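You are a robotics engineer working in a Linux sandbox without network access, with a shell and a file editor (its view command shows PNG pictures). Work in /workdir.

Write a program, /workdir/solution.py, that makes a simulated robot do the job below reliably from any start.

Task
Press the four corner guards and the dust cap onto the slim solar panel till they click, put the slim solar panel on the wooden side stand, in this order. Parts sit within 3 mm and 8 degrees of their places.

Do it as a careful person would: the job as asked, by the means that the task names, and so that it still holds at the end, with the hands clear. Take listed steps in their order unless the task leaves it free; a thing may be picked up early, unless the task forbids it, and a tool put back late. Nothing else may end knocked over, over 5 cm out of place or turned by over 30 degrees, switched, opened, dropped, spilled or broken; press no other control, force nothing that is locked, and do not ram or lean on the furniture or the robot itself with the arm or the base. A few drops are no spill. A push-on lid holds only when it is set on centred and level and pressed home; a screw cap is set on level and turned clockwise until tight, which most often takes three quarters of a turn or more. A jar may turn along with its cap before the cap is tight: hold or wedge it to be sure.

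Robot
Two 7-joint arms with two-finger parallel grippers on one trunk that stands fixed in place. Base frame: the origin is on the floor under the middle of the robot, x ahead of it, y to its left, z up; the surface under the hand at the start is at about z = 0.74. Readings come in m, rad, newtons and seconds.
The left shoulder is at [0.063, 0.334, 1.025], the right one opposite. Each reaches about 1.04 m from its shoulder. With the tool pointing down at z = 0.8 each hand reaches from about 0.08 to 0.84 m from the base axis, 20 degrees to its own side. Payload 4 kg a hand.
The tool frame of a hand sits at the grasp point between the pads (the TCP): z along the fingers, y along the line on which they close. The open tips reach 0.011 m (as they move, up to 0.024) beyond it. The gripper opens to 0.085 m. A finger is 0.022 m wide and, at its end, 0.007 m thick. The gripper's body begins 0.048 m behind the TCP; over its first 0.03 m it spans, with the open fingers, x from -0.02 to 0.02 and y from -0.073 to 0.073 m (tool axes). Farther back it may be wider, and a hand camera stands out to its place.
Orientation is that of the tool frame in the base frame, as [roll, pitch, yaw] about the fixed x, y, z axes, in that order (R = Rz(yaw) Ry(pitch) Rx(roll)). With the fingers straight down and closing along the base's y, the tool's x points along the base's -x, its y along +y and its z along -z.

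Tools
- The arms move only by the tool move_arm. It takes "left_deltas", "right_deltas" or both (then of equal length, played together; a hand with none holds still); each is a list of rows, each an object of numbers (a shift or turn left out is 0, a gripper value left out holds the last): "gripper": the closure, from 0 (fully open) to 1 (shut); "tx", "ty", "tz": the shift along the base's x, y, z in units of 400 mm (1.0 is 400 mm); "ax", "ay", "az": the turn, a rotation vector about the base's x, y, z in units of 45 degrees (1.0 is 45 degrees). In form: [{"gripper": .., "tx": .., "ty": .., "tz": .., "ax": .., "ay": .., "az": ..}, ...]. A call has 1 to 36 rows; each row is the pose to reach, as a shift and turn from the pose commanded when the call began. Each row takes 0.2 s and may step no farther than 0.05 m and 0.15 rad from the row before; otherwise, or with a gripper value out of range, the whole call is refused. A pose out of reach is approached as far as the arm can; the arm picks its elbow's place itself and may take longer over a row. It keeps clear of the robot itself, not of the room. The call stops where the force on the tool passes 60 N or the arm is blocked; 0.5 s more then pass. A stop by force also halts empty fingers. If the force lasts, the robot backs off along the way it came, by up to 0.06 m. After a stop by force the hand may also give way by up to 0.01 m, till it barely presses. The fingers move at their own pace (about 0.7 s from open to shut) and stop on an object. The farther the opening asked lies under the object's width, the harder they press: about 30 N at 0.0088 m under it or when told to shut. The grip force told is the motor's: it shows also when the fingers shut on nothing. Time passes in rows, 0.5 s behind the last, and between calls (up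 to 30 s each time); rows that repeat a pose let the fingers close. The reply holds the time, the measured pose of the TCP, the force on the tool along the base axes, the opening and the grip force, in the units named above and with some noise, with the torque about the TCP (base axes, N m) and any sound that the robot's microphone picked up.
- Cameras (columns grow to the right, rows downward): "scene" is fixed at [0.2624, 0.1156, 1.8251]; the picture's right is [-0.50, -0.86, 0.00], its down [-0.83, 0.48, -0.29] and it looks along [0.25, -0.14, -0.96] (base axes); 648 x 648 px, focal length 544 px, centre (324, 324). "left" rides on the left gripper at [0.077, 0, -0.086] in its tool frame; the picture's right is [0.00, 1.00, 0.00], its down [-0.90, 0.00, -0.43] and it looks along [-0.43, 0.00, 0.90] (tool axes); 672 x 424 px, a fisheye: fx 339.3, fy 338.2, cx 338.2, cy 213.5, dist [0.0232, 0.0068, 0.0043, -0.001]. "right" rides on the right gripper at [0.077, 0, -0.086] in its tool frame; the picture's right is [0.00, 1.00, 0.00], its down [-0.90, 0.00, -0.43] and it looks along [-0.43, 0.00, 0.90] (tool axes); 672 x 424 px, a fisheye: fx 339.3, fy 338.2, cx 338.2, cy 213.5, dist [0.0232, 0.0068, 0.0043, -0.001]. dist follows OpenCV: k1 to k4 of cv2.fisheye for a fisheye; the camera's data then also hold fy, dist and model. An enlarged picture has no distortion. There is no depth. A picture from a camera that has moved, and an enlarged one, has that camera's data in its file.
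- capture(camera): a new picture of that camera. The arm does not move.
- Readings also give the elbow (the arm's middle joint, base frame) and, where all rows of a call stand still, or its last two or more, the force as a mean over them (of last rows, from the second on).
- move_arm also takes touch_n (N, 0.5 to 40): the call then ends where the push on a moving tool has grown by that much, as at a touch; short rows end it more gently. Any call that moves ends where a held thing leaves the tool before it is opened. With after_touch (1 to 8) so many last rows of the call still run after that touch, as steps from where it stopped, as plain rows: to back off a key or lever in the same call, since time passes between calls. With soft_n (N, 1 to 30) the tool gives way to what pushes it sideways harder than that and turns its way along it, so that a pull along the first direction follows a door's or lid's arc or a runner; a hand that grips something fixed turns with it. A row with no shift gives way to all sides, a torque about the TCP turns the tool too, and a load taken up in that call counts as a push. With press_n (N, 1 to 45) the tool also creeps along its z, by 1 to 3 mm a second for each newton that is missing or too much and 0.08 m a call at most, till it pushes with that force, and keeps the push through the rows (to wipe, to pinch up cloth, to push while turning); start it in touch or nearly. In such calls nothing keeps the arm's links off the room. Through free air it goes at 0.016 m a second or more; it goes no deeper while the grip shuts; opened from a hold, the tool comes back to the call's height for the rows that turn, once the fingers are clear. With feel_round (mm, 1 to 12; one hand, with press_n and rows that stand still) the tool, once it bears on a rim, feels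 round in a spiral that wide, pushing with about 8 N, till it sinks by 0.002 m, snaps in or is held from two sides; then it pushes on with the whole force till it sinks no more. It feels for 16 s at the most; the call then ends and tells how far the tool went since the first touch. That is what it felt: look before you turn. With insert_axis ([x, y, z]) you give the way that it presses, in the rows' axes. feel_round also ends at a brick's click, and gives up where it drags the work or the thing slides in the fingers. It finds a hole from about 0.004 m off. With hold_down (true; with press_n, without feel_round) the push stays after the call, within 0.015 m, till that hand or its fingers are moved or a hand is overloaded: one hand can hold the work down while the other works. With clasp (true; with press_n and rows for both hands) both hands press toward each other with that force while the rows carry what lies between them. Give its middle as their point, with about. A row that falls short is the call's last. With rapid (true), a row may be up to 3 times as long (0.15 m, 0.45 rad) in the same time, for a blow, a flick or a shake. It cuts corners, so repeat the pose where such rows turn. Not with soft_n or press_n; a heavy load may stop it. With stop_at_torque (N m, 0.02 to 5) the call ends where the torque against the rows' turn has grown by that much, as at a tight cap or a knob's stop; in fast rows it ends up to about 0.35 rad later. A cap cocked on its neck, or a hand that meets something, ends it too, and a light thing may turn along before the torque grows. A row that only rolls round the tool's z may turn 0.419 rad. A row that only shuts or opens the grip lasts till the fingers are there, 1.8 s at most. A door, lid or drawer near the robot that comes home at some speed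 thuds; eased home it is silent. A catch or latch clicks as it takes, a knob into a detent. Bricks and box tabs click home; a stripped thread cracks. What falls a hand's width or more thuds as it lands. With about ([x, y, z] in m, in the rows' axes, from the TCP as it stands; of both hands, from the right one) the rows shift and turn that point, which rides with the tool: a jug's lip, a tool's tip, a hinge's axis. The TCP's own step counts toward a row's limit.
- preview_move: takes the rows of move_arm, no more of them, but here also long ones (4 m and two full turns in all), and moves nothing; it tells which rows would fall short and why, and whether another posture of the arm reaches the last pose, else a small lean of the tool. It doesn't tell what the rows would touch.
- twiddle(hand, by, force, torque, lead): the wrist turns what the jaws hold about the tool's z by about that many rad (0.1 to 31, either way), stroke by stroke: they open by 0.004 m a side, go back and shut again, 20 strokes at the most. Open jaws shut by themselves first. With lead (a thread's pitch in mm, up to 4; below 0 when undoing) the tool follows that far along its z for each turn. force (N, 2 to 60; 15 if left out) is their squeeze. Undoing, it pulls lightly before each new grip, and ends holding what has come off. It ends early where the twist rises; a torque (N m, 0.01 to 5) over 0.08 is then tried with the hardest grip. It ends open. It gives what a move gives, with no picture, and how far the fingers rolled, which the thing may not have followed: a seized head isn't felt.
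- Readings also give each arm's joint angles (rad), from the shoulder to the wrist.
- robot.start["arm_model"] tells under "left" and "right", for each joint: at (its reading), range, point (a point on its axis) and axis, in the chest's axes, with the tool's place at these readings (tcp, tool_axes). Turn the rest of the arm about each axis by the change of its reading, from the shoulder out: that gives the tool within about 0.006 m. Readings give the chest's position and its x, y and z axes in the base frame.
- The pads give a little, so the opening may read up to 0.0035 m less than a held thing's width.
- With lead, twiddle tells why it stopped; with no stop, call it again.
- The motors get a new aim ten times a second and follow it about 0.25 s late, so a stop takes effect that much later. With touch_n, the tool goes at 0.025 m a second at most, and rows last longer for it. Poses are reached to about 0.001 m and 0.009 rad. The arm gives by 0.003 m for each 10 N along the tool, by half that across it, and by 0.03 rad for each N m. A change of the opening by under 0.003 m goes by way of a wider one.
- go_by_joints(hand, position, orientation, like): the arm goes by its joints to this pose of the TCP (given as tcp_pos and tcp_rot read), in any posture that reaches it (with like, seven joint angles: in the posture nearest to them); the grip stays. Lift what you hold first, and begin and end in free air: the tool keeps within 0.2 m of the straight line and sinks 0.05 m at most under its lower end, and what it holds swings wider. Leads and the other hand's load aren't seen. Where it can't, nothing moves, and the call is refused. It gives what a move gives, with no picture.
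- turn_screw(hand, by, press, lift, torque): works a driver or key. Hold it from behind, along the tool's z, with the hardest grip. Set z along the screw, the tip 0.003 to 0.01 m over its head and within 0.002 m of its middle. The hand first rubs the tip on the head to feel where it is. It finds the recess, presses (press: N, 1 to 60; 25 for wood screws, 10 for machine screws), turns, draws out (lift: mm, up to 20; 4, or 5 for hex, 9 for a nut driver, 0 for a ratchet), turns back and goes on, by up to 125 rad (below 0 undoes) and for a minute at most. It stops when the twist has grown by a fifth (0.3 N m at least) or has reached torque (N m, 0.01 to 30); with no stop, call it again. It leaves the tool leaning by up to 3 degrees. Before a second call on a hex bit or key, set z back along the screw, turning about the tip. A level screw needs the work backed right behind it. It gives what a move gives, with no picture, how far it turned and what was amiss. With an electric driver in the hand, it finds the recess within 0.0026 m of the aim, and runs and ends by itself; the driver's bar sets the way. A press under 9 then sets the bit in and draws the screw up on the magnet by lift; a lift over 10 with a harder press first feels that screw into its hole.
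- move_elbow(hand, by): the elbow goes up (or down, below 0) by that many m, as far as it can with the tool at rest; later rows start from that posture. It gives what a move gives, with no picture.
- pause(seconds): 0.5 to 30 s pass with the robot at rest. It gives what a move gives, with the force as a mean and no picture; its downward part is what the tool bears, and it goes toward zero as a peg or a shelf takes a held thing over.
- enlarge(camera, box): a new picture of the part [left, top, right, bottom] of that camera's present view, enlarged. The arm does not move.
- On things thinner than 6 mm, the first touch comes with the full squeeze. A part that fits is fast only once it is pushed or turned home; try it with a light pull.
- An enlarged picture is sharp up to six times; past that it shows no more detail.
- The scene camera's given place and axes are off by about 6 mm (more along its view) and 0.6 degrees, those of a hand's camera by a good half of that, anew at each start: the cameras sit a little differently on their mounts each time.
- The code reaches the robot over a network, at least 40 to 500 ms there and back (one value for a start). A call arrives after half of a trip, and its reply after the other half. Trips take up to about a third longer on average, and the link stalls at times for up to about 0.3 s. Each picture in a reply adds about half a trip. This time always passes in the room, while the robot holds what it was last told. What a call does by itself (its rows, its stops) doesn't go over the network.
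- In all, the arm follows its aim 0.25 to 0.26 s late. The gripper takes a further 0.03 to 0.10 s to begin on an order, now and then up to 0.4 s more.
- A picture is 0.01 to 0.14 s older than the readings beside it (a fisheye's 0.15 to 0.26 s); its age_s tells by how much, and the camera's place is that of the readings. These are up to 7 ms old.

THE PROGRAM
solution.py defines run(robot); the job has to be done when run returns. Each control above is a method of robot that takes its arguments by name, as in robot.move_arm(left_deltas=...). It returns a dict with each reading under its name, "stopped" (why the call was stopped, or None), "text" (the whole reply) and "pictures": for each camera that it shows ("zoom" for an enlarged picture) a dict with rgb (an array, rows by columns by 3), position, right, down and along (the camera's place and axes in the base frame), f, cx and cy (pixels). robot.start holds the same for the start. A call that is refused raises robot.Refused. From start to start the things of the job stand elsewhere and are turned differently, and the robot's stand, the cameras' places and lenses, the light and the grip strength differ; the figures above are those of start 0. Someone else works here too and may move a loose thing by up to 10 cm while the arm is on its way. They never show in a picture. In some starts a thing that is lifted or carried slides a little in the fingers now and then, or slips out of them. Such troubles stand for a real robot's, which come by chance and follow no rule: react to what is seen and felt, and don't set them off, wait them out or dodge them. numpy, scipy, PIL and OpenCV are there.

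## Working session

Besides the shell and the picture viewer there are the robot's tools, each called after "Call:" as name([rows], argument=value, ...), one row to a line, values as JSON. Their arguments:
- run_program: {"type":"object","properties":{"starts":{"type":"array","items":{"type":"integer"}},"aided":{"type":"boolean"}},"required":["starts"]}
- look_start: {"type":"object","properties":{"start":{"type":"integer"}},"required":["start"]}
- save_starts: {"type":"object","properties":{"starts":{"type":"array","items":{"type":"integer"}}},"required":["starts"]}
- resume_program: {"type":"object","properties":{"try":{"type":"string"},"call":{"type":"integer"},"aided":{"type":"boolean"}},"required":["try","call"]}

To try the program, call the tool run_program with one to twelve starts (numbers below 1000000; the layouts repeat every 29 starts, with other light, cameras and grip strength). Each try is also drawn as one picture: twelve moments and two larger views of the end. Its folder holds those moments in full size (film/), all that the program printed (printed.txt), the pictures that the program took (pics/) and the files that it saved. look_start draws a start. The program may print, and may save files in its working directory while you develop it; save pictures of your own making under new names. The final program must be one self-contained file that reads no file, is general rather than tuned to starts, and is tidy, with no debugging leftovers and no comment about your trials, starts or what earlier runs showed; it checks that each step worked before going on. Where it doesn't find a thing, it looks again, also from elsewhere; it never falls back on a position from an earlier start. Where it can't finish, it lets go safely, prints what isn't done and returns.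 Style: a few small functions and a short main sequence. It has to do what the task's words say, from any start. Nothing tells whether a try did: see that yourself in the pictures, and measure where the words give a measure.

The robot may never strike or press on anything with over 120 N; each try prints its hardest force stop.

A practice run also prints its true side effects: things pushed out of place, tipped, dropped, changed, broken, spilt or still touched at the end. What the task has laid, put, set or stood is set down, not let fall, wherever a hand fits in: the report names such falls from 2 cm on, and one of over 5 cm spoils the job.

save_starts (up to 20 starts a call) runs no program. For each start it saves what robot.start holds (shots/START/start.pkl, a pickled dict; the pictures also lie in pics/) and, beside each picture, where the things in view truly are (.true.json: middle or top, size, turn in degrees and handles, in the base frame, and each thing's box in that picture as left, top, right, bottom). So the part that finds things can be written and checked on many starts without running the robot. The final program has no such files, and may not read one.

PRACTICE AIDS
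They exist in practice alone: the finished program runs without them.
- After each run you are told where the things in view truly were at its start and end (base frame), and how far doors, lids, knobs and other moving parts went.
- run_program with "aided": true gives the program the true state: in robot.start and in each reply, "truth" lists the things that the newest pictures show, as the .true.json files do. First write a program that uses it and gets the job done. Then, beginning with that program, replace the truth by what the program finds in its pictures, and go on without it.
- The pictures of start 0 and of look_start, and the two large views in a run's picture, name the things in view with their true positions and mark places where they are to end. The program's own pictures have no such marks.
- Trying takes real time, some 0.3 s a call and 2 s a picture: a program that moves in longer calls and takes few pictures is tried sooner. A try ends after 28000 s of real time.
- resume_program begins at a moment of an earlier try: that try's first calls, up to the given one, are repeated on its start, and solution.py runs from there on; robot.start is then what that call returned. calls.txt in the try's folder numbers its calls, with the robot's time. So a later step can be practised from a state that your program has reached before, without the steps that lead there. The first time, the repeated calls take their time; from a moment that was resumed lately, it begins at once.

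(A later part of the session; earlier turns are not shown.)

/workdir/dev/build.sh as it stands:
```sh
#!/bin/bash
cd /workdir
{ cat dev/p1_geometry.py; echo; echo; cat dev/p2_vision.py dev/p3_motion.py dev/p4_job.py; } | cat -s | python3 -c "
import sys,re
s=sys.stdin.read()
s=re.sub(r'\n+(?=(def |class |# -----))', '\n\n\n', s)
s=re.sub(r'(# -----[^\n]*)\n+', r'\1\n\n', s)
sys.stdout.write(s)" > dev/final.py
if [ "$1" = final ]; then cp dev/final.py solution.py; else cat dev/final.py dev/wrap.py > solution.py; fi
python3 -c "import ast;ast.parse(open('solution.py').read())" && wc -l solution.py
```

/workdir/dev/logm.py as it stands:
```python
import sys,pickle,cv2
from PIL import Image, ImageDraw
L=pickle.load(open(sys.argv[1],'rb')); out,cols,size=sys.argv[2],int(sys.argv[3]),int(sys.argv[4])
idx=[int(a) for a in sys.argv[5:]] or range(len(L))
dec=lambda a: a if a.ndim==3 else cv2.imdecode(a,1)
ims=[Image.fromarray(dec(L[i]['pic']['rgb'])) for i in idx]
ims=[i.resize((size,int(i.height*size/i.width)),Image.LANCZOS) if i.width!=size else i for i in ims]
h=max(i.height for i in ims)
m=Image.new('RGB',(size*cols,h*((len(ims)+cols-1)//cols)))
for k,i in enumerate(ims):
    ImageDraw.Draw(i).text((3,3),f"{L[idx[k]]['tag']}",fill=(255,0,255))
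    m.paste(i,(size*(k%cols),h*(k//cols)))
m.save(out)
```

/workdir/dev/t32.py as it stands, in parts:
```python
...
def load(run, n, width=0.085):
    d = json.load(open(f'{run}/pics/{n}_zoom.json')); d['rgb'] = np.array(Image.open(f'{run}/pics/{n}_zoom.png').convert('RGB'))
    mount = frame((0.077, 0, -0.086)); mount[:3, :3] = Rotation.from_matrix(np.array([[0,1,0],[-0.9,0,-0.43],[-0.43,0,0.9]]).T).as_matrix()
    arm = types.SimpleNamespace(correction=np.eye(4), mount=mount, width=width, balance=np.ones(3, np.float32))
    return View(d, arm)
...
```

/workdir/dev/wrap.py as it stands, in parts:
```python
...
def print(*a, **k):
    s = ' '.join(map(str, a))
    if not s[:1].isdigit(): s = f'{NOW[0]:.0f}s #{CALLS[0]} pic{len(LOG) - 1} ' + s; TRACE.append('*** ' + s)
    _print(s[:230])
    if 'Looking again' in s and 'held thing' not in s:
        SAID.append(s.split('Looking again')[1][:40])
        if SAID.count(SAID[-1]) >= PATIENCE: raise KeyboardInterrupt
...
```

View /workdir/v/a.png

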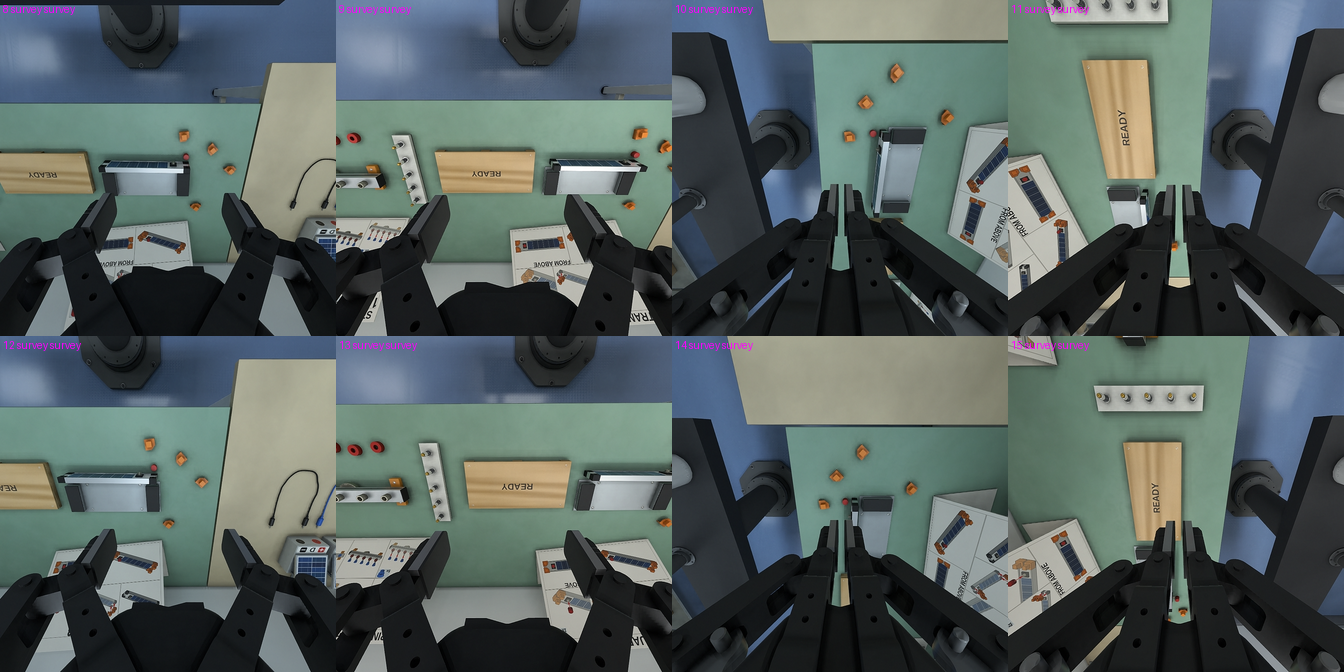

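```bash
cd /workdir && awk '/#45[0-9] /,/#537 /' runs/043_start133/trace.txt | grep -v -E 'pattern' | cut -c1-175 | head -90; python3 - <<'EOF'
import pickle
L=pickle.load(open('runs/043_start133/log.pkl','rb'))
print([l['tag'] for l in L[72:100]])
EOF
```

```text
826s #450    mv r 14 [ 419.7 -445.1 1079.4] [-179.6    0.   -58.5] F [-0.5, -0.3, -0.7] w 0.0259 0.0 q [-0.5, 0.2, -0.2, 1.6, 0.0, 1.4, -0.7]  
831s #451    mv l 22 [424.7 181.9 855. ] [ 179.9    0.1 -119.8] F [-0.4, 0.3, -0.1] w 0.0399 0.1 q [0.0, 0.5, -0.5, 2.0, 0.3, 0.8, 1.4]  
831s #452   look 76 f 813
831s #452 find_upright dust cap [407.2 146.7 740. ][0. 0. 0.] 0.171 tilt 0 low 740.0
834s #453    mv l 6 [407.4 147.  832.9] [-179.8    0.2  -90.1] F [0.2, -0.5, 0.5] w 0.0308 0.1 q [0.3, 0.5, -0.3, 2.0, 0.3, 0.7, 0.8]  
835s #454    mv l 3 [407.5 145.9 790.1] [-179.8    0.2  -90.1] F [-0.3, 0.2, -1.2] w 0.0308 0.0 q   
836s #455    mv l 1 [406.9 147.3 790.2] [-179.8    0.2  -90.1] F [-0.2, -0.7, -0.4] w 0.0308 0.0 q   
837s #456    mv l 1 [407.  147.2 790.3] [-179.8    0.2  -90.1] F [-0.1, -0.5, 0.5] w 0.0308 0.0 q   
838s #457    mv l 5 [406.9 147.1 767.5] [-179.8    0.2  -90.1] F [-1.0, 0.1, 0.6] w 0.0308 0.0 q   
840s #458    mv l 2 [406.8 147.3 767.7] [-179.8    0.2  -90.1] F [0.5, 0.0, -0.4] w 0.0186 30.5 q   
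841s #459    mv l 5 [407.  146.3 837.4] [-179.8    0.2  -90.1] F [-0.5, 0.3, -0.1] w 0.017 23.9 q   
841s #459 picked left dust cap [407.2 146.7 740. ][0. 0. 0.] grasp [-0. -0. 28.][180.   0. -90.]
844s #460    mv l 8 [607.4 196.  861. ] [-180.     0.1  -90.2] F [-0.1, -1.0, 0.3] w 0.017 23.0 q [0.1, 0.8, -0.3, 1.3, 0.3, 1.1, 1.1]  
844s #461   look 77 f 792
844s #461  fit_panel [606.9  52.4 780. ][ 0.   0.  89.7] 0.0
845s #462    mv l 5 [606.3 141.7 836.2] [180.    0.1 -90.1] F [0.5, -0.3, -0.2] w 0.017 23.1 q   
845s #463   look 78 f 1203
846s #464    mv l 1 [606.7 142.3 825.8] [180.    0.1 -90.2] F [0.5, -0.6, -0.2] w 0.017 23.2 q   
847s #465    mv l 1 [607.2 141.1 825.9] [180.    0.1 -90.2] F [0.2, -0.3, -0.3] w 0.017 23.4 q   
848s #466    mv l 1 [607.2 141.2 821.2] [-180.     0.1  -90.1] F [-0.2, -0.4, 0.2] w 0.017 22.9 q   
849s #467    mv l 1 [608.1 141.3 823.1] [-180.     0.1  -90.1] F [0.1, 0.5, -0.5] w 0.017 23.6 q   
850s #468    mv l 1 [606.8 140.2 821.1] [180.    0.1 -90.2] F [-0.7, 0.2, -1.0] w 0.017 23.2 q   
850s #469    mv l 1 [608.  140.9 821.7] [180.    0.1 -90.1] F [0.2, 0.0, -0.8] w 0.017 23.4 q   
851s #470    mv l 1 [608.  140.8 821. ] [180.    0.1 -90.1] F [-0.6, 0.9, -1.2] w 0.017 23.9 q   
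852s #471    mv l 1 [608.2 140.8 819.4] [180.    0.1 -90.1] F [-0.2, 0.2, -0.3] w 0.017 23.7 q   
853s #472    mv l 1 [608.1 140.5 818.3] [180.    0.1 -90.1] F [-0.2, -0.4, 0.5] w 0.017 23.5 q   
854s #473    mv l 1 [608.1 140.7 817.1] [180.    0.1 -90.1] F [0.3, -1.2, -0.3] w 0.017 23.9 q   
854s #474    mv l 1 [608.2 140.5 814.9] [180.    0.1 -90.1] F [0.5, -0.6, 0.0] w 0.017 23.4 q   
855s #475    mv l 1 [608.4 140.5 813.8] [180.    0.1 -90.1] F [0.0, 1.1, -1.0] w 0.017 23.0 q   
856s #476    mv l 1 [607.8 140.3 813.5] [-179.9    0.1  -90.2] F [0.1, 0.6, 2.5] w 0.017 23.2 q   
857s #477    mv l 1 [607.8 140.3 813.4] [-179.9    0.   -90.2] F [-0.7, -0.1, 5.3] w 0.017 23.3 q   
858s #478    mv l 1 [607.8 140.3 813.4] [-179.8    0.   -90.2] F [-1.2, 0.1, 9.3] w 0.017 23.6 q   
858s #479    mv l 1 [607.8 140.3 813.3] [-179.8    0.   -90.2] F [-3.1, 0.8, 10.2] w 0.017 23.3 q   
859s #480    mv l 1 [608.3 140.3 813.1] [-179.7    0.   -90.2] F [-1.6, 0.1, 10.2] w 0.017 23.2 q   
860s #481    mv l 1 [608.3 140.3 813.1] [-179.7    0.   -90.2] F [-0.9, 0.9, 12.6] w 0.017 23.3 q   
861s #482    mv l 1 [608.6 140.3 813.1] [-179.8    0.1  -90.2] F [-5.1, 1.9, 16.2] w 0.017 23.1 q   
862s #483    mv l 1 [608.5 140.3 813.1] [-179.7    0.   -90.2] F [-4.2, 1.7, 17.9] w 0.017 22.9 q   
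862s #484    mv l 1 [608.5 140.3 813.1] [-179.6    0.   -90.2] F [-4.8, 2.6, 21.0] w 0.017 23.5 q   
864s #485    mv l 3 [608.  140.7 837.1] [-180.     0.1  -90.1] F [-0.2, -0.2, 0.2] w 0.017 23.6 q   
864s #485 press dust cap False
865s #486    mv l 4 [606.9 194.9 862.3] [180.    0.1 -90.2] F [-0.3, -1.0, -0.5] w 0.017 23.1 q   
865s #487   look 79 f 792
865s #487  fit_panel [607.2  52.1 780. ][ 0.   0.  89.6] 0.0
867s #488    mv l 5 [607.5 140.  836.4] [180.    0.1 -90.2] F [0.4, 0.3, -1.1] w 0.017 23.2 q   
867s #489   look 80 f 1196
868s #490    mv l 1 [607.8 140.6 825.5] [-180.     0.1  -90.1] F [-0.9, 0.4, 0.4] w 0.017 23.5 q   
868s #491    mv l 1 [607.6 141.4 821.8] [-180.     0.1  -90.1] F [0.9, 0.2, 0.8] w 0.017 23.5 q   
869s #492    mv l 1 [607.6 140.1 822.9] [180.    0.1 -90.2] F [0.3, 0.8, -0.3] w 0.017 23.7 q   
870s #493    mv l 1 [607.4 141.4 822. ] [180.    0.1 -90.1] F [0.5, 0.3, -1.0] w 0.017 24.0 q   
871s #494    mv l 1 [607.3 141.3 822. ] [180.    0.1 -90.1] F [0.7, 0.0, -0.8] w 0.017 23.2 q   
872s #495    mv l 1 [607.4 140.9 820.8] [180.    0.1 -90.2] F [-0.1, 0.1, 0.1] w 0.017 23.2 q   
872s #496    mv l 1 [607.6 140.8 819.6] [-180.     0.1  -90.1] F [0.7, -0.7, -0.3] w 0.017 23.3 q   
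873s #497    mv l 1 [607.6 141.  817.2] [-180.     0.1  -90.1] F [0.5, 0.5, -0.4] w 0.017 23.6 q   
874s #498    mv l 1 [607.7 140.8 816.4] [-180.     0.1  -90.1] F [-0.3, -0.9, -0.2] w 0.017 23.4 q   
875s #499    mv l 1 [607.7 140.7 814.4] [-180.     0.1  -90.1] F [0.6, 0.0, 0.9] w 0.017 23.6 q   
876s #500    mv l 1 [607.8 140.7 813.3] [-180.     0.1  -90.1] F [-1.4, 0.9, 2.4] w 0.017 23.5 q   
877s #501    mv l 1 [607.8 140.7 813.3] [-180.     0.1  -90.1] F [-1.4, 0.0, 4.2] w 0.017 23.6 q   
877s #502    mv l 1 [607.8 140.7 813.3] [-179.9    0.1  -90.1] F [-3.6, 1.4, 6.8] w 0.017 23.2 q   
878s #503    mv l 1 [607.8 140.7 813.3] [-179.9    0.1  -90.1] F [-3.1, 0.4, 7.8] w 0.017 23.4 q   
879s #504    mv l 1 [607.8 140.7 813.3] [-179.9    0.1  -90.1] F [-3.9, 1.6, 9.9] w 0.017 23.3 q   
880s #505    mv l 1 [607.8 140.7 813.3] [-179.9    0.1  -90.1] F [-4.4, 2.7, 12.3] w 0.017 23.3 q   
880s #506    mv l 1 [607.9 140.7 813.3] [-179.9    0.1  -90.1] F [-3.7, 2.2, 13.3] w 0.017 23.4 q   
881s #507    mv l 1 [607.8 140.7 813.2] [-179.8    0.   -90.1] F [-5.8, 1.2, 16.6] w 0.017 23.7 q   
882s #508    mv l 1 [607.8 140.7 813.2] [-179.8    0.   -90.1] F [-6.3, 1.0, 19.9] w 0.017 23.5 q   
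899s #509    mv l 3 [606.3 141.1 814.6] [-179.5   -0.2  -90.3] F [2.3, -1.6, 6.8] w 0.0169 23.8 q   ['the left tool went since the first touch: [-0.0013, 0.0004, 0.0011]']
899s #509 feel False
900s #510    mv l 2 [604.5 142.6 833.2] [-179.9    0.2  -91.3] F [-0.6, -0.7, 0.2] w 0.0169 23.6 q   
900s #510 press dust cap False
901s #511    mv l 4 [606.1 198.2 856.4] [179.6   0.3 -91.5] F [-0.1, -0.2, 0.0] w 0.0169 23.4 q   
901s #512   look 81 f 783
901s #512  fit_panel [607.8  52.3 780. ][ 0.   0.  89.6] 0.0
903s #513    mv l 5 [607.3 145.1 831.4] [179.5   0.3 -91.5] F [0.5, -0.1, 0.6] w 0.0169 23.9 q   
903s #514   look 82 f 1193
904s #515    mv l 1 [606.9 144.2 820.5] [179.6   0.3 -91.5] F [-0.1, 0.6, -1.2] w 0.0169 23.6 q   
905s #516    mv l 1 [608.7 141.6 824.4] [179.6   0.3 -90.9] F [0.1, 0.4, 0.8] w 0.0169 23.7 q   
906s #517    mv l 1 [607.5 141.4 825.2] [-179.8   -0.1  -90.5] F [0.6, 0.3, -0.4] w 0.0169 23.5 q   
906s #518    mv l 1 [607.6 140.2 824.8] [-179.9   -0.1  -90.5] F [0.1, 0.2, -0.6] w 0.0169 23.3 q   
907s #519    mv l 1 [608.6 140.3 826.6] [-179.9   -0.1  -90.5] F [-0.6, 0.1, 0.0] w 0.0169 23.7 q   
908s #520    mv l 1 [608.6 141.4 822.1] [-179.9   -0.1  -90.5] F [0.5, 1.2, 0.8] w 0.0169 23.5 q   
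909s #521    mv l 1 [608.9 140.1 821.4] [-179.9   -0.1  -90.5] F [0.6, 0.2, -0.1] w 0.0169 23.9 q   
910s #522    mv l 1 [608.7 141.8 820. ] [-179.8   -0.1  -90.5] F [0.3, -0.2, -0.7] w 0.0169 23.4 q   
910s #523    mv l 1 [608.3 141.6 817.7] [-179.9   -0.1  -90.5] F [0.2, 0.1, -0.1] w 0.0169 24.0 q   
911s #524    mv l 1 [608.8 141.1 816.4] [-179.9   -0.1  -90.5] F [0.1, -0.7, -0.8] w 0.0169 23.7 q   
912s #525    mv l 1 [608.4 141.  815.2] [-179.8   -0.1  -90.5] F [-0.1, 0.6, 0.8] w 0.0169 23.4 q   
913s #526    mv l 1 [608.4 141.2 814.4] [-179.8   -0.1  -90.5] F [0.3, -0.1, 1.9] w 0.0169 23.3 q   
914s #527    mv l 1 [608.4 141.2 814.3] [-179.9   -0.1  -90.5] F [-0.2, 0.9, 4.0] w 0.0169 22.8 q   
914s #528    mv l 1 [608.4 141.2 814.3] [-179.9   -0.1  -90.5] F [-1.2, 0.6, 5.4] w 0.0169 23.4 q   
915s #529    mv l 1 [608.3 141.2 814.3] [-179.7   -0.1  -90.5] F [-1.0, 0.2, 7.9] w 0.0169 23.6 q   
916s #530    mv l 1 [608.3 141.2 814.3] [-179.7   -0.1  -90.5] F [-2.5, 1.2, 11.2] w 0.0169 23.3 q   
917s #531    mv l 1 [608.3 141.2 814.3] [-179.7   -0.1  -90.5] F [-3.0, 2.2, 13.2] w 0.0169 23.3 q   
['72 check_grasp', '73 locate_part', '74 locate_panel_end', '75 check_grasp', '76 locate_part', '77 locate_panel_end', '78 check_grasp', '79 locate_panel_end', '80 check_grasp', '81 locate_panel_end', '82 check_grasp', '83 survey survey', '84 survey survey', '85 survey survey', '86 survey survey', '87 ring_panel bring_panel', '88 ring_panel bring_panel', '89 locate_part', '90 locate_part', '91 survey survey', '92 survey survey', '93 survey survey', '94 survey survey', '95 ring_panel bring_panel', '96 ring_panel bring_panel', '97 locate_part', '98 locate_panel_end', '99 check_grasp']
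```

```bash
cd /workdir && python3 dev/logm.py runs/043_start133/log.pkl v/a.png 3 420 77 78 80 89 97 99; awk '/#536 pic82/,/#651 brought/' runs/043_start133/trace.txt | grep -E 'picked|set_aside|find_up|find_tum|\*\*\*|press' | cut -c1-170
```

```text
*** 928s #536 pic82 Looking again: the dust cap does not click in.
938s #543 set_aside left [448.5  -0.  832.9][-180.    -0.3  -29.7]
994s #561 find_upright dust cap [447.6  -1.4 740. ][0. 0. 0.] 0.789 tilt 0 low 740.0
996s #563 find_tumbled dust cap [451.8   5.3 750.7][ 95.6  -1.4 -29.7] 0.115 tilt 96 low 740.1
1010s #571 picked left dust cap [451.8   5.3 750.7][ 95.6  -1.4 -29.7] grasp [ 0.5 20.2 23.7][-180.   -57.3  -91.4]
*** 1014s #572 pic90 Looking again: the left arm stopped short: stopped in row 18 (left hand): the held thing left the tool; the commanded pose is now the measured one.
1074s #591 find_upright dust cap [535.8  86.5 740. ][0. 0. 0.] 0.184 tilt 0 low 740.0
1086s #600 picked left dust cap [535.8  86.5 740. ][0. 0. 0.] grasp [ 0. -0. 28.][180.   0.  -0.]
1107s #623 press dust cap True
1133s #638 picked right solar panel [607.1  52.2 780. ][ 0.   0.  89.3] grasp [ 0.  -0.   5.5][180.   0.  -0.]
```

View /workdir/v/a.png

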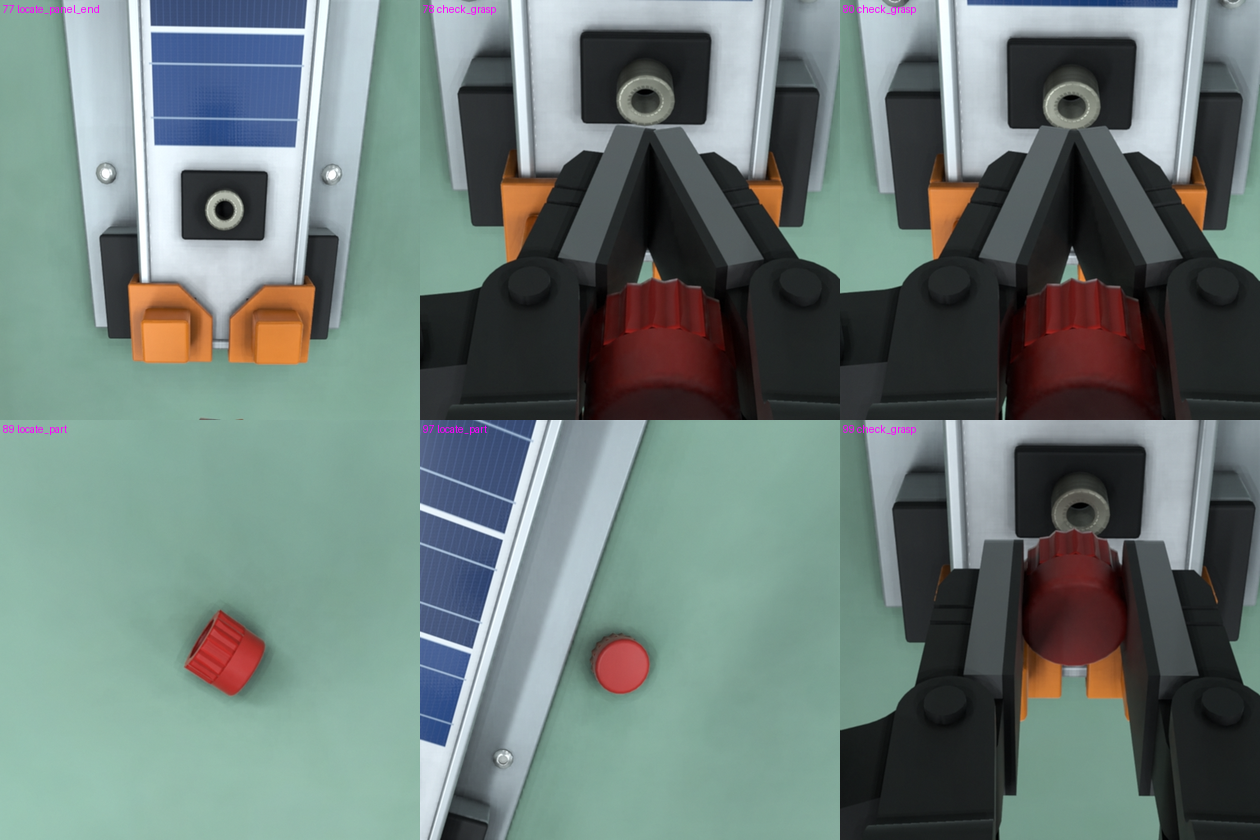

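```bash
cd /workdir && dev/build.sh final && cp solution.py dev/good6.py && awk 'length>120' solution.py; python3 -m pyflakes solution.py 2>&1 | head; diff dev/good5.py solution.py
```

```text
1178 solution.py
python3.13: No module named pyflakes
8a9
> from copy import copy
420c421
<     """The panel's pose, level unless it clearly is not: on the shelves if they bear both halves, else on the table."""
---
>     """The panel's pose, level unless it clearly is not: on the shelves if they bear it, else touching the table."""
425,426c426,434
<     low = pose[2, 3] - THICKNESS - 0.14 * abs(pose[2, 0])
<     return raised(pose, (SHELF if borne else TABLE + 0.002) - low)
---
>     leaning = abs(pose[2, 0]) > 0.05 or abs(pose[2, 1]) > 0.2
>     return raised(pose, (SHELF if borne and not leaning else TABLE + 0.002) - bottom(pose, PANEL.shape))
> 
> 
> def guess_panel(view, near, roll):
>     """Where the panel's pattern fits best near a level pose, in a plane that is rolled about its length."""
>     slope, rolled = near @ frame(turn=(roll, 0, 0)) @ inv(near), copy(view)
>     rolled.pose, rolled.gripper = inv(slope) @ view.pose, placed(inv(slope), view.gripper)
>     return slope @ find_pattern([rolled], PANEL_PATTERN, near[:3, 3], 0.03, 0.2, heading(near))[0]
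430c438
<     """The panel's pose as this view shows it, whichever way round it lies, on the table or higher."""
---
>     """The panel's pose as this view shows it: either way round, on the table or higher, level or leaning."""
432,433c440,441
<     guesses = (find_pattern([view], PANEL_PATTERN, (*near[:2, 3], z), 0.03, 0.2, heading(near) + flip)[0]
<                for flip, z in product((0, np.pi), heights))
---
>     guesses = (guess_panel(view, flat((*near[:2, 3], z), heading(near) + flip), roll)
>                for roll, flip, z in product((0, 0.6, -0.6), (0, np.pi), heights))
551a560
>     popped tells that a part was heard to come out of its seat.
558a568
>         self.load, self.sway, self.popped = None, 0, False
560c570
<         self.aim, self.load, self.sway = self.pose, None, 0
---
>         self.aim = self.pose
571a582
>         self.popped |= 'pop' in reply.get('text', '')
671c682,686
<         """Goes up and across to over the goal, if need be by way of the room in front of the leaflet."""
---
>         """Goes up and across to over the goal, if need be by way of the room in front of the leaflet.
> 
>         The panel is carried slowly, so that if it slips the fingers stop before they run into the parts on it.
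>         """
>         step = 0.012 if self.load and self.load[0] is PANEL else 0.04
677,678c692,694
<                 self.move(frame(-leaflet[:3, 0] * max(0, apply(inv(leaflet), pose[:3, 3])[0] + 0.16)) @ pose)
<         self.move(goal, width, hold=2)
---
>                 back = max(0, apply(inv(leaflet), pose[:3, 3])[0] + 0.16)
>                 self.move(frame(-back * leaflet[:3, 0]) @ pose, step=step)
>         self.move(goal, width, step, hold=2)
737a754,760
>     def assembled(self):
>         return not self.next_part() and not any(arm.popped for arm in self.arms)
> 
>     def strike_off(self, part, seat):
>         self.mounted = [entry for entry in self.mounted if entry[1] is not seat]
>         raise Retry(f'a {part.name} is not in its seat')
> 
812,813c835
<             bench.mounted = [entry for entry in bench.mounted if entry[1] is not seat]
<             raise Retry(f'a {part.name} is not in its seat')
---
>             bench.strike_off(part, seat)
913c935
<     """Takes up a part. A pose that the hand does not get to stays shunned."""
---
>     """Takes up a part. A pose that the hand does not get to stays shunned; on the panel, nearly there will do."""
919c941,943
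<         raise Retry(f'the fingers met something on their way to the {part.name}')
---
>         if part is not PANEL or gap(arm.pose, pose @ grasp)[0] > 0.004:
>             raise Retry(f'the fingers met something on their way to the {part.name}')
>         arm.shift(-0.1 * way)
996a1021,1037
> def press_again(bench):
>     """Pushes each part home once more with the shut fingers, and feels whether its top is where it should be."""
>     for part, seat in bench.mounted:
>         top = apply(bench.panel @ seat, (0, 0, np.vstack(part.shape)[:, 2].max() + tip_reach(0)))
>         arm = min(bench.arms, key=lambda a: norm(a.shoulder - top))
>         hand = hand_pose(top, arm.easy_yaw(top) + np.pi / 2)
>         bench.go(arm, hand, 0)
>         arm.settle(raised(hand, 0.013))
>         arm.shift((0, 0, -0.025), step=0.002, touch_n=12)
>         height = arm.pose[2, 3]
>         arm.rise()
>         if abs(height - top[2]) > 0.003:
>             bench.strike_off(part, seat)
>     for arm in bench.arms:
>         arm.popped = False
> 
> 
1010a1052
>     """The panel is best held in the middle; if it leans on something, less deeply, to keep clear of the table."""
1011a1054
>     ways = [frame((x, 0, 0.007 * abs(bench.panel[2, 1]))) @ g for x, g in product((0, -0.025, 0.025), grasps(PANEL))]
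1013c1056,1057
<                           for arm, grasp, goal in product(arms, grasps(PANEL), goals)], opening(PANEL))
---
>                           for arm, grasp, goal in product(arms, ways, goals)], opening(PANEL),
>                          lambda option: 100 * abs(option[2][0, 3]))
1098,1099c1142,1146
<         mount_next(bench, bench.next_part())
<         if not bench.next_part():
---
>         if bench.next_part():
>             mount_next(bench, bench.next_part())
>         else:
>             press_again(bench)
>         if bench.assembled():
1103a1151,1157
> def left_to_do(bench):
>     steps = [f'press on a {part.name}' for part in (GUARD, CAP) for _ in bench.free_seats(part)]
>     if any(arm.popped for arm in bench.arms):
>         steps.append('press home a part that came loose')
>     return ', '.join([*steps, 'lay the panel on the stand'])
> 
> 
1110c1164
<             if bench.next_part():
---
>             if not bench.assembled():
1112a1167,1168
>             if not bench.assembled():
>                 raise Retry('a part was heard to come loose')
1118,1119c1174
<         print(f'Not done: {len(bench.free_seats(GUARD))} corner guards and {len(bench.free_seats(CAP))} dust caps',
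<               'are still to be pressed on, and the panel is not seen to lie on the stand.')
---
>         print(f'Not done: {left_to_do(bench)}.')
```

Call:
run_program(starts=[139,140,141,142,143,144,145,146,147,148,149,150])

```text
start 139: the program ran to its end; ended at 364 s after 227 calls; force stops 0; side effects: none; picture: runs/044_start139/film.png
truly, at the start (base frame, m): corner guard middle [0.394, 0.206, 0.754], turned 56.0 degrees; corner guard middle [0.713, 0.143, 0.754], turned 45.0 degrees; corner guard middle [0.647, 0.207, 0.754], turned 59.0 degrees; corner guard middle [0.443, -0.14, 0.754], turned 147.0 degrees; dust cap middle [0.427, -0.193, 0.748], turned 11.0 degrees; slim solar panel middle [0.558, -0.052, 0.777], turned -90.0 degrees; wooden side stand top [0.518, -0.397, 0.764], turned -90.0 degrees; leaflet middle [0.842, -0.166, 0.873], turned -84.0 degrees; black plug middle [0.654, 0.494, 0.746], turned -90.0 degrees
truly, at the end (base frame, m): corner guard middle [0.536, -0.268, 0.784], turned 0.0 degrees; corner guard middle [0.536, -0.526, 0.784], turned -90.0 degrees; corner guard middle [0.5, -0.268, 0.784], turned 90.0 degrees; corner guard middle [0.501, -0.526, 0.784], turned -180.0 degrees; dust cap middle [0.519, -0.485, 0.791], turned 11.0 degrees; slim solar panel middle [0.518, -0.397, 0.777], turned -90.0 degrees; wooden side stand top [0.518, -0.397, 0.764], turned -90.0 degrees; spring plunger middle [0.418, -0.647, 0.773], turned -90.0 degrees; spring plunger middle [0.468, -0.647, 0.773], turned -90.0 degrees; spring plunger middle [0.518, -0.647, 0.773], turned -90.0 degrees; spring plunger middle [0.568, -0.647, 0.773], turned -90.0 degrees; plunger holder middle [0.518, -0.647,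 0.748], turned -90.0 degrees; black plug middle [0.654, 0.494, 0.746], turned -90.0 degrees; spring plunger middle [0.618, -0.647, 0.773], turned -90.0 degrees
Done: all five parts have clicked in, and the panel lies on the stand.

start 140: the program ran to its end; ended at 355 s after 230 calls; force stops 0; side effects: none; picture: runs/044_start140/film.png
truly, at the start (base frame, m): corner guard middle [0.486, 0.124, 0.754], turned 131.0 degrees; corner guard middle [0.465, 0.211, 0.754], turned -149.0 degrees; corner guard middle [0.467, -0.048, 0.754], turned -118.0 degrees; corner guard middle [0.429, 0.143, 0.754], turned -136.0 degrees; dust cap middle [0.735, 0.157, 0.748], turned -75.0 degrees; slim solar panel middle [0.608, 0.048, 0.777], turned -90.0 degrees; wooden side stand top [0.568, -0.297, 0.764], turned -90.0 degrees
truly, at the end (base frame, m): corner guard middle [0.55, -0.426, 0.784], turned -180.0 degrees; corner guard middle [0.55, -0.169, 0.784], turned 91.0 degrees; corner guard middle [0.586, -0.426, 0.784], turned -90.0 degrees; corner guard middle [0.585, -0.169, 0.784], turned 0.0 degrees; dust cap middle [0.568, -0.386, 0.791], turned -75.0 degrees; slim solar panel middle [0.568, -0.298, 0.777], turned -90.0 degrees; wooden side stand top [0.568, -0.297, 0.764], turned -90.0 degrees; spring plunger middle [0.468, -0.547, 0.773], turned -90.0 degrees; spring plunger middle [0.518, -0.547, 0.773], turned -90.0 degrees; spring plunger middle [0.568, -0.547, 0.773], turned -90.0 degrees; plunger holder middle [0.568, -0.547, 0.748], turned -90.0 degrees; spring plunger middle [0.618, -0.547, 0.773], turned -90.0 degrees; spring plunger middle [0.668, -0.547, 0.773], turned -90.0 degrees; union nut middle [0.453,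 -0.696, 0.747], turned 90.0 degrees
Looking again: the fingers missed the corner guard.
Done: all five parts have clicked in, and the panel lies on the stand.

start 141: the program ran to its end; ended at 329 s after 231 calls; force stops 0; side effects: none; picture: runs/044_start141/film.png
truly, at the start (base frame, m): corner guard middle [0.524, 0.292, 0.754], turned 45.0 degrees; corner guard middle [0.4, 0.369, 0.754], turned -156.0 degrees; corner guard middle [0.363, 0.015, 0.754], turned -147.0 degrees; corner guard middle [0.557, 0.356, 0.754], turned 70.0 degrees; dust cap middle [0.44, 0.171, 0.748], turned -64.0 degrees; slim solar panel middle [0.647, 0.187, 0.756], turned -80.0 degrees; wooden side stand top [0.518, -0.247, 0.764], turned -90.0 degrees; black plug middle [0.654, 0.644, 0.746], turned -90.0 degrees
truly, at the end (base frame, m): corner guard middle [0.502, -0.374, 0.784], turned -180.0 degrees; corner guard middle [0.502, -0.116, 0.784], turned 90.0 degrees; corner guard middle [0.538, -0.374, 0.784], turned -90.0 degrees; corner guard middle [0.538, -0.116, 0.784], turned 0.0 degrees; dust cap middle [0.52, -0.333, 0.791], turned -64.0 degrees; slim solar panel middle [0.52, -0.245, 0.777], turned -90.0 degrees; wooden side stand top [0.518, -0.247, 0.764], turned -90.0 degrees; spring plunger middle [0.418, -0.497, 0.773], turned -90.0 degrees; spring plunger middle [0.468, -0.497, 0.773], turned -90.0 degrees; spring plunger middle [0.518, -0.497, 0.773], turned -90.0 degrees; spring plunger middle [0.568, -0.497, 0.773], turned -90.0 degrees; plunger holder middle [0.518, -0.497, 0.748], turned -90.0 degrees; spring plunger middle [0.618, -0.497, 0.773], turned -90.0 degrees; union nut middle [0.403, -0.646, 0.747],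 turned 90.0 degrees; union nut middle [0.411, -0.713, 0.747], turned 90.0 degrees; black plug middle [0.654, 0.644, 0.746], turned -90.0 degrees
Done: all five parts have clicked in, and the panel lies on the stand.

start 142: the program ran to its end; ended at 640 s after 403 calls; force stops 0; side effects: none; picture: runs/044_start142/film.png
truly, at the start (base frame, m): corner guard middle [0.552, 0.203, 0.754], turned 110.0 degrees; corner guard middle [0.468, -0.049, 0.754], turned 149.0 degrees; corner guard middle [0.76, -0.048, 0.754], turned 25.0 degrees; corner guard middle [0.745, 0.147, 0.754], turned -54.0 degrees; dust cap middle [0.517, 0.011, 0.748], turned -174.0 degrees; slim solar panel middle [0.658, -0.002, 0.777], turned -90.0 degrees; wooden side stand top [0.618, -0.347, 0.764], turned -90.0 degrees; spring plunger middle [0.518, -0.597, 0.773], turned -90.0 degrees; spring plunger middle [0.568, -0.597, 0.773], turned -90.0 degrees
truly, at the end (base frame, m): corner guard middle [0.6, -0.218, 0.784], turned 90.0 degrees; corner guard middle [0.636, -0.475, 0.784], turned -90.0 degrees; corner guard middle [0.6, -0.475, 0.784], turned -180.0 degrees; corner guard middle [0.635, -0.218, 0.784], turned 0.0 degrees; dust cap middle [0.618, -0.434, 0.791], turned 137.0 degrees; slim solar panel middle [0.618, -0.346, 0.777], turned -90.0 degrees; wooden side stand top [0.618, -0.347, 0.764], turned -90.0 degrees; spring plunger middle [0.518, -0.597, 0.773], turned -90.0 degrees; spring plunger middle [0.568, -0.597, 0.773], turned -90.0 degrees; spring plunger middle [0.618, -0.597, 0.773], turned -90.0 degrees; plunger holder middle [0.618, -0.597, 0.748], turned -90.0 degrees; spring plunger middle [0.668, -0.597, 0.773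], turned -90.0 degrees
Looking again: the dust cap does not click in.
Looking again: the fingers missed the dust cap.
Done: all five parts have clicked in, and the panel lies on the stand.

start 143: the program ran to its end; ended at 328 s after 232 calls; force stops 0; side effects: none; picture: runs/044_start143/film.png
truly, at the start (base frame, m): corner guard middle [0.595, 0.244, 0.754], turned -143.0 degrees; corner guard middle [0.562, 0.304, 0.754], turned 159.0 degrees; corner guard middle [0.743, 0.101, 0.754], turned -17.0 degrees; corner guard middle [0.444, 0.078, 0.754], turned -171.0 degrees; dust cap middle [0.412, -0.025, 0.748], turned 58.0 degrees; slim solar panel middle [0.608, 0.048, 0.777], turned -90.0 degrees; wooden side stand top [0.568, -0.297, 0.764], turned -90.0 degrees
truly, at the end (base frame, m): corner guard middle [0.586, -0.168, 0.784], turned 0.0 degrees; corner guard middle [0.55, -0.169, 0.784], turned 90.0 degrees; corner guard middle [0.587, -0.426, 0.784], turned -90.0 degrees; corner guard middle [0.551, -0.426, 0.784], turned 180.0 degrees; dust cap middle [0.569, -0.385, 0.791], turned 57.0 degrees; slim solar panel middle [0.568, -0.297, 0.777], turned -90.0 degrees; wooden side stand top [0.568, -0.297, 0.764], turned -90.0 degrees; spring plunger middle [0.468, -0.547, 0.773], turned -90.0 degrees; spring plunger middle [0.518, -0.547, 0.773], turned -90.0 degrees; spring plunger middle [0.568, -0.547, 0.773], turned -90.0 degrees; plunger holder middle [0.568, -0.547, 0.748], turned -90.0 degrees; spring plunger middle [0.618, -0.547, 0.773], turned -90.0 degrees; spring plunger middle [0.668, -0.547, 0.773], turned -90.0 degrees; union nut middle [0.453, -0.696, 0.747], turned 90.0 degrees
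Done: all five parts have clicked in, and the panel lies on the stand.

start 144: the program ran to its end; ended at 355 s after 246 calls; force stops 0; side effects: none; picture: runs/044_start144/film.png
truly, at the start (base frame, m): corner guard middle [0.388, 0.05, 0.754], turned 9.0 degrees; corner guard middle [0.592, 0.157, 0.754], turned -166.0 degrees; corner guard middle [0.701, 0.135, 0.754], turned -161.0 degrees; corner guard middle [0.458, -0.243, 0.754], turned 178.0 degrees; dust cap middle [0.693, 0.007, 0.748], turned -117.0 degrees; slim solar panel middle [0.494, -0.08, 0.756], turned -7.0 degrees; wooden side stand top [0.568, -0.397, 0.764], turned -90.0 degrees
truly, at the end (base frame, m): corner guard middle [0.588, -0.526, 0.784], turned -90.0 degrees; corner guard middle [0.587, -0.268, 0.784], turned -1.0 degrees; corner guard middle [0.551, -0.269, 0.784], turned 90.0 degrees; corner guard middle [0.552, -0.526, 0.784], turned -180.0 degrees; dust cap middle [0.57, -0.485, 0.791], turned -87.0 degrees; slim solar panel middle [0.57, -0.397, 0.777], turned -90.0 degrees; wooden side stand top [0.568, -0.397, 0.764], turned -90.0 degrees; spring plunger middle [0.468, -0.647, 0.773], turned -90.0 degrees; spring plunger middle [0.518, -0.647, 0.773], turned -90.0 degrees; spring plunger middle [0.568, -0.647, 0.773], turned -90.0 degrees; plunger holder middle [0.568, -0.647, 0.748], turned -90.0 degrees; spring plunger middle [0.618, -0.647, 0.773], turned -90.0 degrees; black plug middle [0.704, 0.494, 0.746], turned -90.0 degrees; spring plunger middle [0.668, -0.647, 0.773], turned -90.0 degrees
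Done: all five parts have clicked in, and the panel lies on the stand.

start 145: the program ran to its end; ended at 316 s after 233 calls; force stops 0; side effects: none; picture: runs/044_start145/film.png
truly, at the start (base frame, m): corner guard middle [0.451, 0.119, 0.754], turned 29.0 degrees; corner guard middle [0.81, 0.246, 0.754], turned -11.0 degrees; corner guard middle [0.435, 0.209, 0.754], turned 117.0 degrees; corner guard middle [0.377, -0.033, 0.754], turned 56.0 degrees; dust cap middle [0.442, -0.123, 0.748], turned 173.0 degrees; slim solar panel middle [0.609, 0.047, 0.757], turned 58.0 degrees; wooden side stand top [0.518, -0.347, 0.764], turned -90.0 degrees; black plug middle [0.654, 0.544, 0.746], turned -90.0 degrees
truly, at the end (base frame, m): corner guard middle [0.5, -0.217, 0.784], turned 91.0 degrees; corner guard middle [0.537, -0.474, 0.784], turned -90.0 degrees; corner guard middle [0.535, -0.216, 0.784], turned 1.0 degrees; corner guard middle [0.501, -0.474, 0.784], turned -180.0 degrees; dust cap middle [0.518, -0.257, 0.791], turned 173.0 degrees; slim solar panel middle [0.518, -0.345, 0.777], turned 90.0 degrees; wooden side stand top [0.518, -0.347, 0.764], turned -90.0 degrees; spring plunger middle [0.418, -0.597, 0.773], turned -90.0 degrees; spring plunger middle [0.468, -0.597, 0.773], turned -90.0 degrees; spring plunger middle [0.518, -0.597, 0.773], turned -90.0 degrees; spring plunger middle [0.568, -0.597, 0.773], turned -90.0 degrees; plunger holder middle [0.518, -0.597, 0.748], turned -90.0 degrees; spring plunger middle [0.618, -0.597, 0.773], turned -90.0 degrees; black plug middle [0.654, 0.544, 0.746], turned -90.0 degrees; union nut middle [0.403, -0.746, 0.747], turned 90.0 degrees
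Done: all five parts have clicked in, and the panel lies on the stand.

start 146: the program ran to its end; ended at 630 s after 337 calls; force stops 0; side effects: none; picture: runs/044_start146/film.png
truly, at the start (base frame, m): corner guard middle [0.661, 0.204, 0.754], turned 114.0 degrees; corner guard middle [0.407, -0.044, 0.754], turned 109.0 degrees; corner guard middle [0.602, 0.21, 0.754], turned 154.0 degrees; corner guard middle [0.36, -0.178, 0.754], turned -53.0 degrees; dust cap middle [0.413, -0.129, 0.748], turned 104.0 degrees; slim solar panel middle [0.592, -0.035, 0.757], turned -57.0 degrees; wooden side stand top [0.518, -0.347, 0.764], turned -90.0 degrees; leaflet middle [0.818, -0.018, 0.873], turned -90.0 degrees; spring plunger middle [0.468, -0.597, 0.773], turned -90.0 degrees; spring plunger middle [0.518, -0.597, 0.773], turned -90.0 degrees; spring plunger middle [0.418, -0.597, 0.773], turned -90.0 degrees; spring plunger middle [0.568, -0.597, 0.773], turned -90.0 degrees
truly, at the end (base frame, m): corner guard middle [0.501, -0.219, 0.784], turned 89.0 degrees; corner guard middle [0.536, -0.476, 0.784], turned -90.0 degrees; corner guard middle [0.537, -0.219, 0.784], turned 0.0 degrees; corner guard middle [0.501, -0.476, 0.784], turned -180.0 degrees; dust cap middle [0.519, -0.435, 0.791], turned 104.0 degrees; slim solar panel middle [0.519, -0.347, 0.777], turned -90.0 degrees; wooden side stand top [0.518, -0.347, 0.764], turned -90.0 degrees; spring plunger middle [0.418, -0.597, 0.773], turned -90.0 degrees; spring plunger middle [0.468, -0.597, 0.773], turned -90.0 degrees; spring plunger middle [0.518, -0.597, 0.773], turned -90.0 degrees; spring plunger middle [0.568, -0.597, 0.773], turned -90.0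 degrees; plunger holder middle [0.518, -0.597, 0.748], turned -90.0 degrees; spring plunger middle [0.618, -0.597, 0.773], turned -90.0 degrees; black plug middle [0.654, 0.544, 0.746], turned -90.0 degrees; union nut middle [0.403, -0.746, 0.747], turned 90.0 degrees
Looking again: the fingers missed the corner guard.
Looking again: the left arm stopped short: stopped in row 1 (left hand): the held thing left the tool; the commanded pose is now the measured one.
Looking again: the right arm stopped short: stopped in row 3 (right hand): the held thing left the tool; the commanded pose is now the measured one.
Looking again: the left arm stopped short: None.
Done: all five parts have clicked in, and the panel lies on the stand.

start 147: the program ran to its end; ended at 357 s after 234 calls; force stops 0; side effects: none; picture: runs/044_start147/film.png
truly, at the start (base frame, m): corner guard middle [0.668, 0.136, 0.754], turned -163.0 degrees; corner guard middle [0.375, -0.002, 0.754], turned 137.0 degrees; corner guard middle [0.428, 0.112, 0.754], turned -40.0 degrees; corner guard middle [0.406, 0.213, 0.754], turned 152.0 degrees; dust cap middle [0.347, 0.073, 0.748], turned -33.0 degrees; slim solar panel middle [0.558, 0.098, 0.777], turned -90.0 degrees; wooden side stand top [0.518, -0.247, 0.764], turned -90.0 degrees; leaflet middle [0.837, -0.015, 0.873], turned -80.0 degrees; spring plunger middle [0.518, -0.497, 0.773], turned -90.0 degrees; spring plunger middle [0.568, -0.497, 0.773], turned -90.0 degrees; spring plunger middle [0.468, -0.497, 0.773], turned -90.0 degrees; spring plunger middle [0.618, -0.497, 0.773], turned -90.0 degrees; plunger holder middle [0.518, -0.497, 0.748], turned -90.0 degrees; spring plunger middle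 [0.418, -0.497, 0.773], turned -90.0 degrees
truly, at the end (base frame, m): corner guard middle [0.537, -0.119, 0.784], turned 0.0 degrees; corner guard middle [0.502, -0.376, 0.784], turned -180.0 degrees; corner guard middle [0.538, -0.376, 0.784], turned -90.0 degrees; corner guard middle [0.502, -0.119, 0.784], turned 90.0 degrees; dust cap middle [0.52, -0.335, 0.791], turned -33.0 degrees; slim solar panel middle [0.52, -0.247, 0.777], turned -90.0 degrees; wooden side stand top [0.518, -0.247, 0.764], turned -90.0 degrees; spring plunger middle [0.418, -0.497, 0.773], turned -90.0 degrees; spring plunger middle [0.468, -0.497, 0.773], turned -90.0 degrees; spring plunger middle [0.518, -0.497, 0.773], turned -90.0 degrees; spring plunger middle [0.568, -0.497, 0.773], turned -90.0 degrees; plunger holder middle [0.518, -0.497, 0.748], turned -90.0 degrees; spring plunger middle [0.618, -0.497, 0.773], turned -90.0 degrees; union nut middle [0.403, -0.646, 0.747], turned 90.0 degrees; union nut middle [0.411, -0.713, 0.747], turned 90.0 degrees
Looking again: the fingers missed the corner guard.
Done: all five parts have clicked in, and the panel lies on the stand.

start 148: the program ran to its end; ended at 456 s after 280 calls; force stops 0; side effects: none; picture: runs/044_start148/film.png
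truly, at the start (base frame, m): corner guard middle [0.563, 0.132, 0.754], turned -19.0 degrees; corner guard middle [0.546, 0.199, 0.754], turned 53.0 degrees; corner guard middle [0.766, 0.213, 0.754], turned -128.0 degrees; corner guard middle [0.546, 0.028, 0.754], turned -133.0 degrees; dust cap middle [0.845, 0.104, 0.748], turned 45.0 degrees; slim solar panel middle [0.658, -0.002, 0.777], turned -90.0 degrees; wooden side stand top [0.618, -0.347, 0.764], turned -90.0 degrees; leaflet middle [0.861, -0.195, 0.873], turned -88.0 degrees
truly, at the end (base frame, m): corner guard middle [0.6, -0.219, 0.784], turned 90.0 degrees; corner guard middle [0.635, -0.219, 0.784], turned 0.0 degrees; corner guard middle [0.635, -0.477, 0.784], turned -90.0 degrees; corner guard middle [0.599, -0.477, 0.784], turned 180.0 degrees; dust cap middle [0.617, -0.436, 0.791], turned -15.0 degrees; slim solar panel middle [0.617, -0.348, 0.777], turned -90.0 degrees; wooden side stand top [0.618, -0.347, 0.764], turned -90.0 degrees; spring plunger middle [0.518, -0.597, 0.773], turned -90.0 degrees; spring plunger middle [0.568, -0.597, 0.773], turned -90.0 degrees; spring plunger middle [0.618, -0.597, 0.773], turned -90.0 degrees; plunger holder middle [0.618, -0.597, 0.748], turned -90.0 degrees; spring plunger middle [0.668, -0.597, 0.773], turned -90.0 degrees; union nut middle [0.503, -0.746, 0.747], turned 90.0 degrees
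Looking again: the fingers missed the corner guard.
Done: all five parts have clicked in, and the panel lies on the stand.

start 149: the program ran to its end; ended at 376 s after 232 calls; force stops 0; side effects: none; picture: runs/044_start149/film.png
truly, at the start (base frame, m): corner guard middle [0.481, 0.184, 0.754], turned 88.0 degrees; corner guard middle [0.41, 0.243, 0.754], turned 138.0 degrees; corner guard middle [0.476, -0.093, 0.754], turned 106.0 degrees; corner guard middle [0.482, 0.113, 0.754], turned 6.0 degrees; dust cap middle [0.485, 0.03, 0.748], turned 168.0 degrees; slim solar panel middle [0.608, 0.048, 0.777], turned -90.0 degrees; wooden side stand top [0.568, -0.297, 0.764], turned -90.0 degrees; leaflet middle [0.84, 0.014, 0.873], turned -105.0 degrees
truly, at the end (base frame, m): corner guard middle [0.551, -0.168, 0.784], turned 90.0 degrees; corner guard middle [0.587, -0.168, 0.784], turned 0.0 degrees; corner guard middle [0.587, -0.426, 0.784], turned -90.0 degrees; corner guard middle [0.551, -0.426, 0.784], turned -179.0 degrees; dust cap middle [0.569, -0.385, 0.791], turned 165.0 degrees; slim solar panel middle [0.569, -0.297, 0.777], turned -90.0 degrees; wooden side stand top [0.568, -0.297, 0.764], turned -90.0 degrees; spring plunger middle [0.468, -0.547, 0.773], turned -90.0 degrees; spring plunger middle [0.518, -0.547, 0.773], turned -90.0 degrees; spring plunger middle [0.568, -0.547, 0.773], turned -90.0 degrees; plunger holder middle [0.568, -0.547, 0.748], turned -90.0 degrees; spring plunger middle [0.618, -0.547, 0.773], turned -90.0 degrees; spring plunger middle [0.668, -0.547, 0.773], turned -90.0 degrees; union nut middle [0.453, -0.696, 0.747], turned 90.0 degrees
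Looking again: the fingers missed the corner guard.
Done: all five parts have clicked in, and the panel lies on the stand.

start 150: the program ran to its end; ended at 375 s after 245 calls; force stops 0; side effects: none; picture: runs/044_start150/film.png
truly, at the start (base frame, m): corner guard middle [0.605, 0.235, 0.754], turned -72.0 degrees; corner guard middle [0.403, 0.013, 0.754], turned -58.0 degrees; corner guard middle [0.51, 0.06, 0.754], turned 66.0 degrees; corner guard middle [0.492, -0.073, 0.754], turned 157.0 degrees; dust cap middle [0.719, 0.033, 0.748], turned -167.0 degrees; slim solar panel middle [0.608, -0.002, 0.777], turned -90.0 degrees; wooden side stand top [0.568, -0.347, 0.764], turned -90.0 degrees
truly, at the end (base frame, m): corner guard middle [0.587, -0.218, 0.784], turned 0.0 degrees; corner guard middle [0.588, -0.475, 0.784], turned -90.0 degrees; corner guard middle [0.551, -0.218, 0.784], turned 90.0 degrees; corner guard middle [0.552, -0.476, 0.784], turned 180.0 degrees; dust cap middle [0.57, -0.435, 0.791], turned -107.0 degrees; slim solar panel middle [0.57, -0.347, 0.777], turned -90.0 degrees; wooden side stand top [0.568, -0.347, 0.764], turned -90.0 degrees; spring plunger middle [0.468, -0.597, 0.773], turned -90.0 degrees; spring plunger middle [0.518, -0.597, 0.773], turned -90.0 degrees; spring plunger middle [0.568, -0.597, 0.773], turned -90.0 degrees; plunger holder middle [0.568, -0.597, 0.748], turned -90.0 degrees; spring plunger middle [0.618, -0.597, 0.773], turned -90.0 degrees; spring plunger middle [0.668, -0.597, 0.773], turned -90.0 degrees; union nut middle [0.453, -0.746, 0.747], turned 90.0 degrees; black plug middle [0.704, 0.544, 0.746], turned -90.0 degrees
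Looking again: the fingers missed the corner guard.
Done: all five parts have clicked in, and the panel lies on the stand.
```

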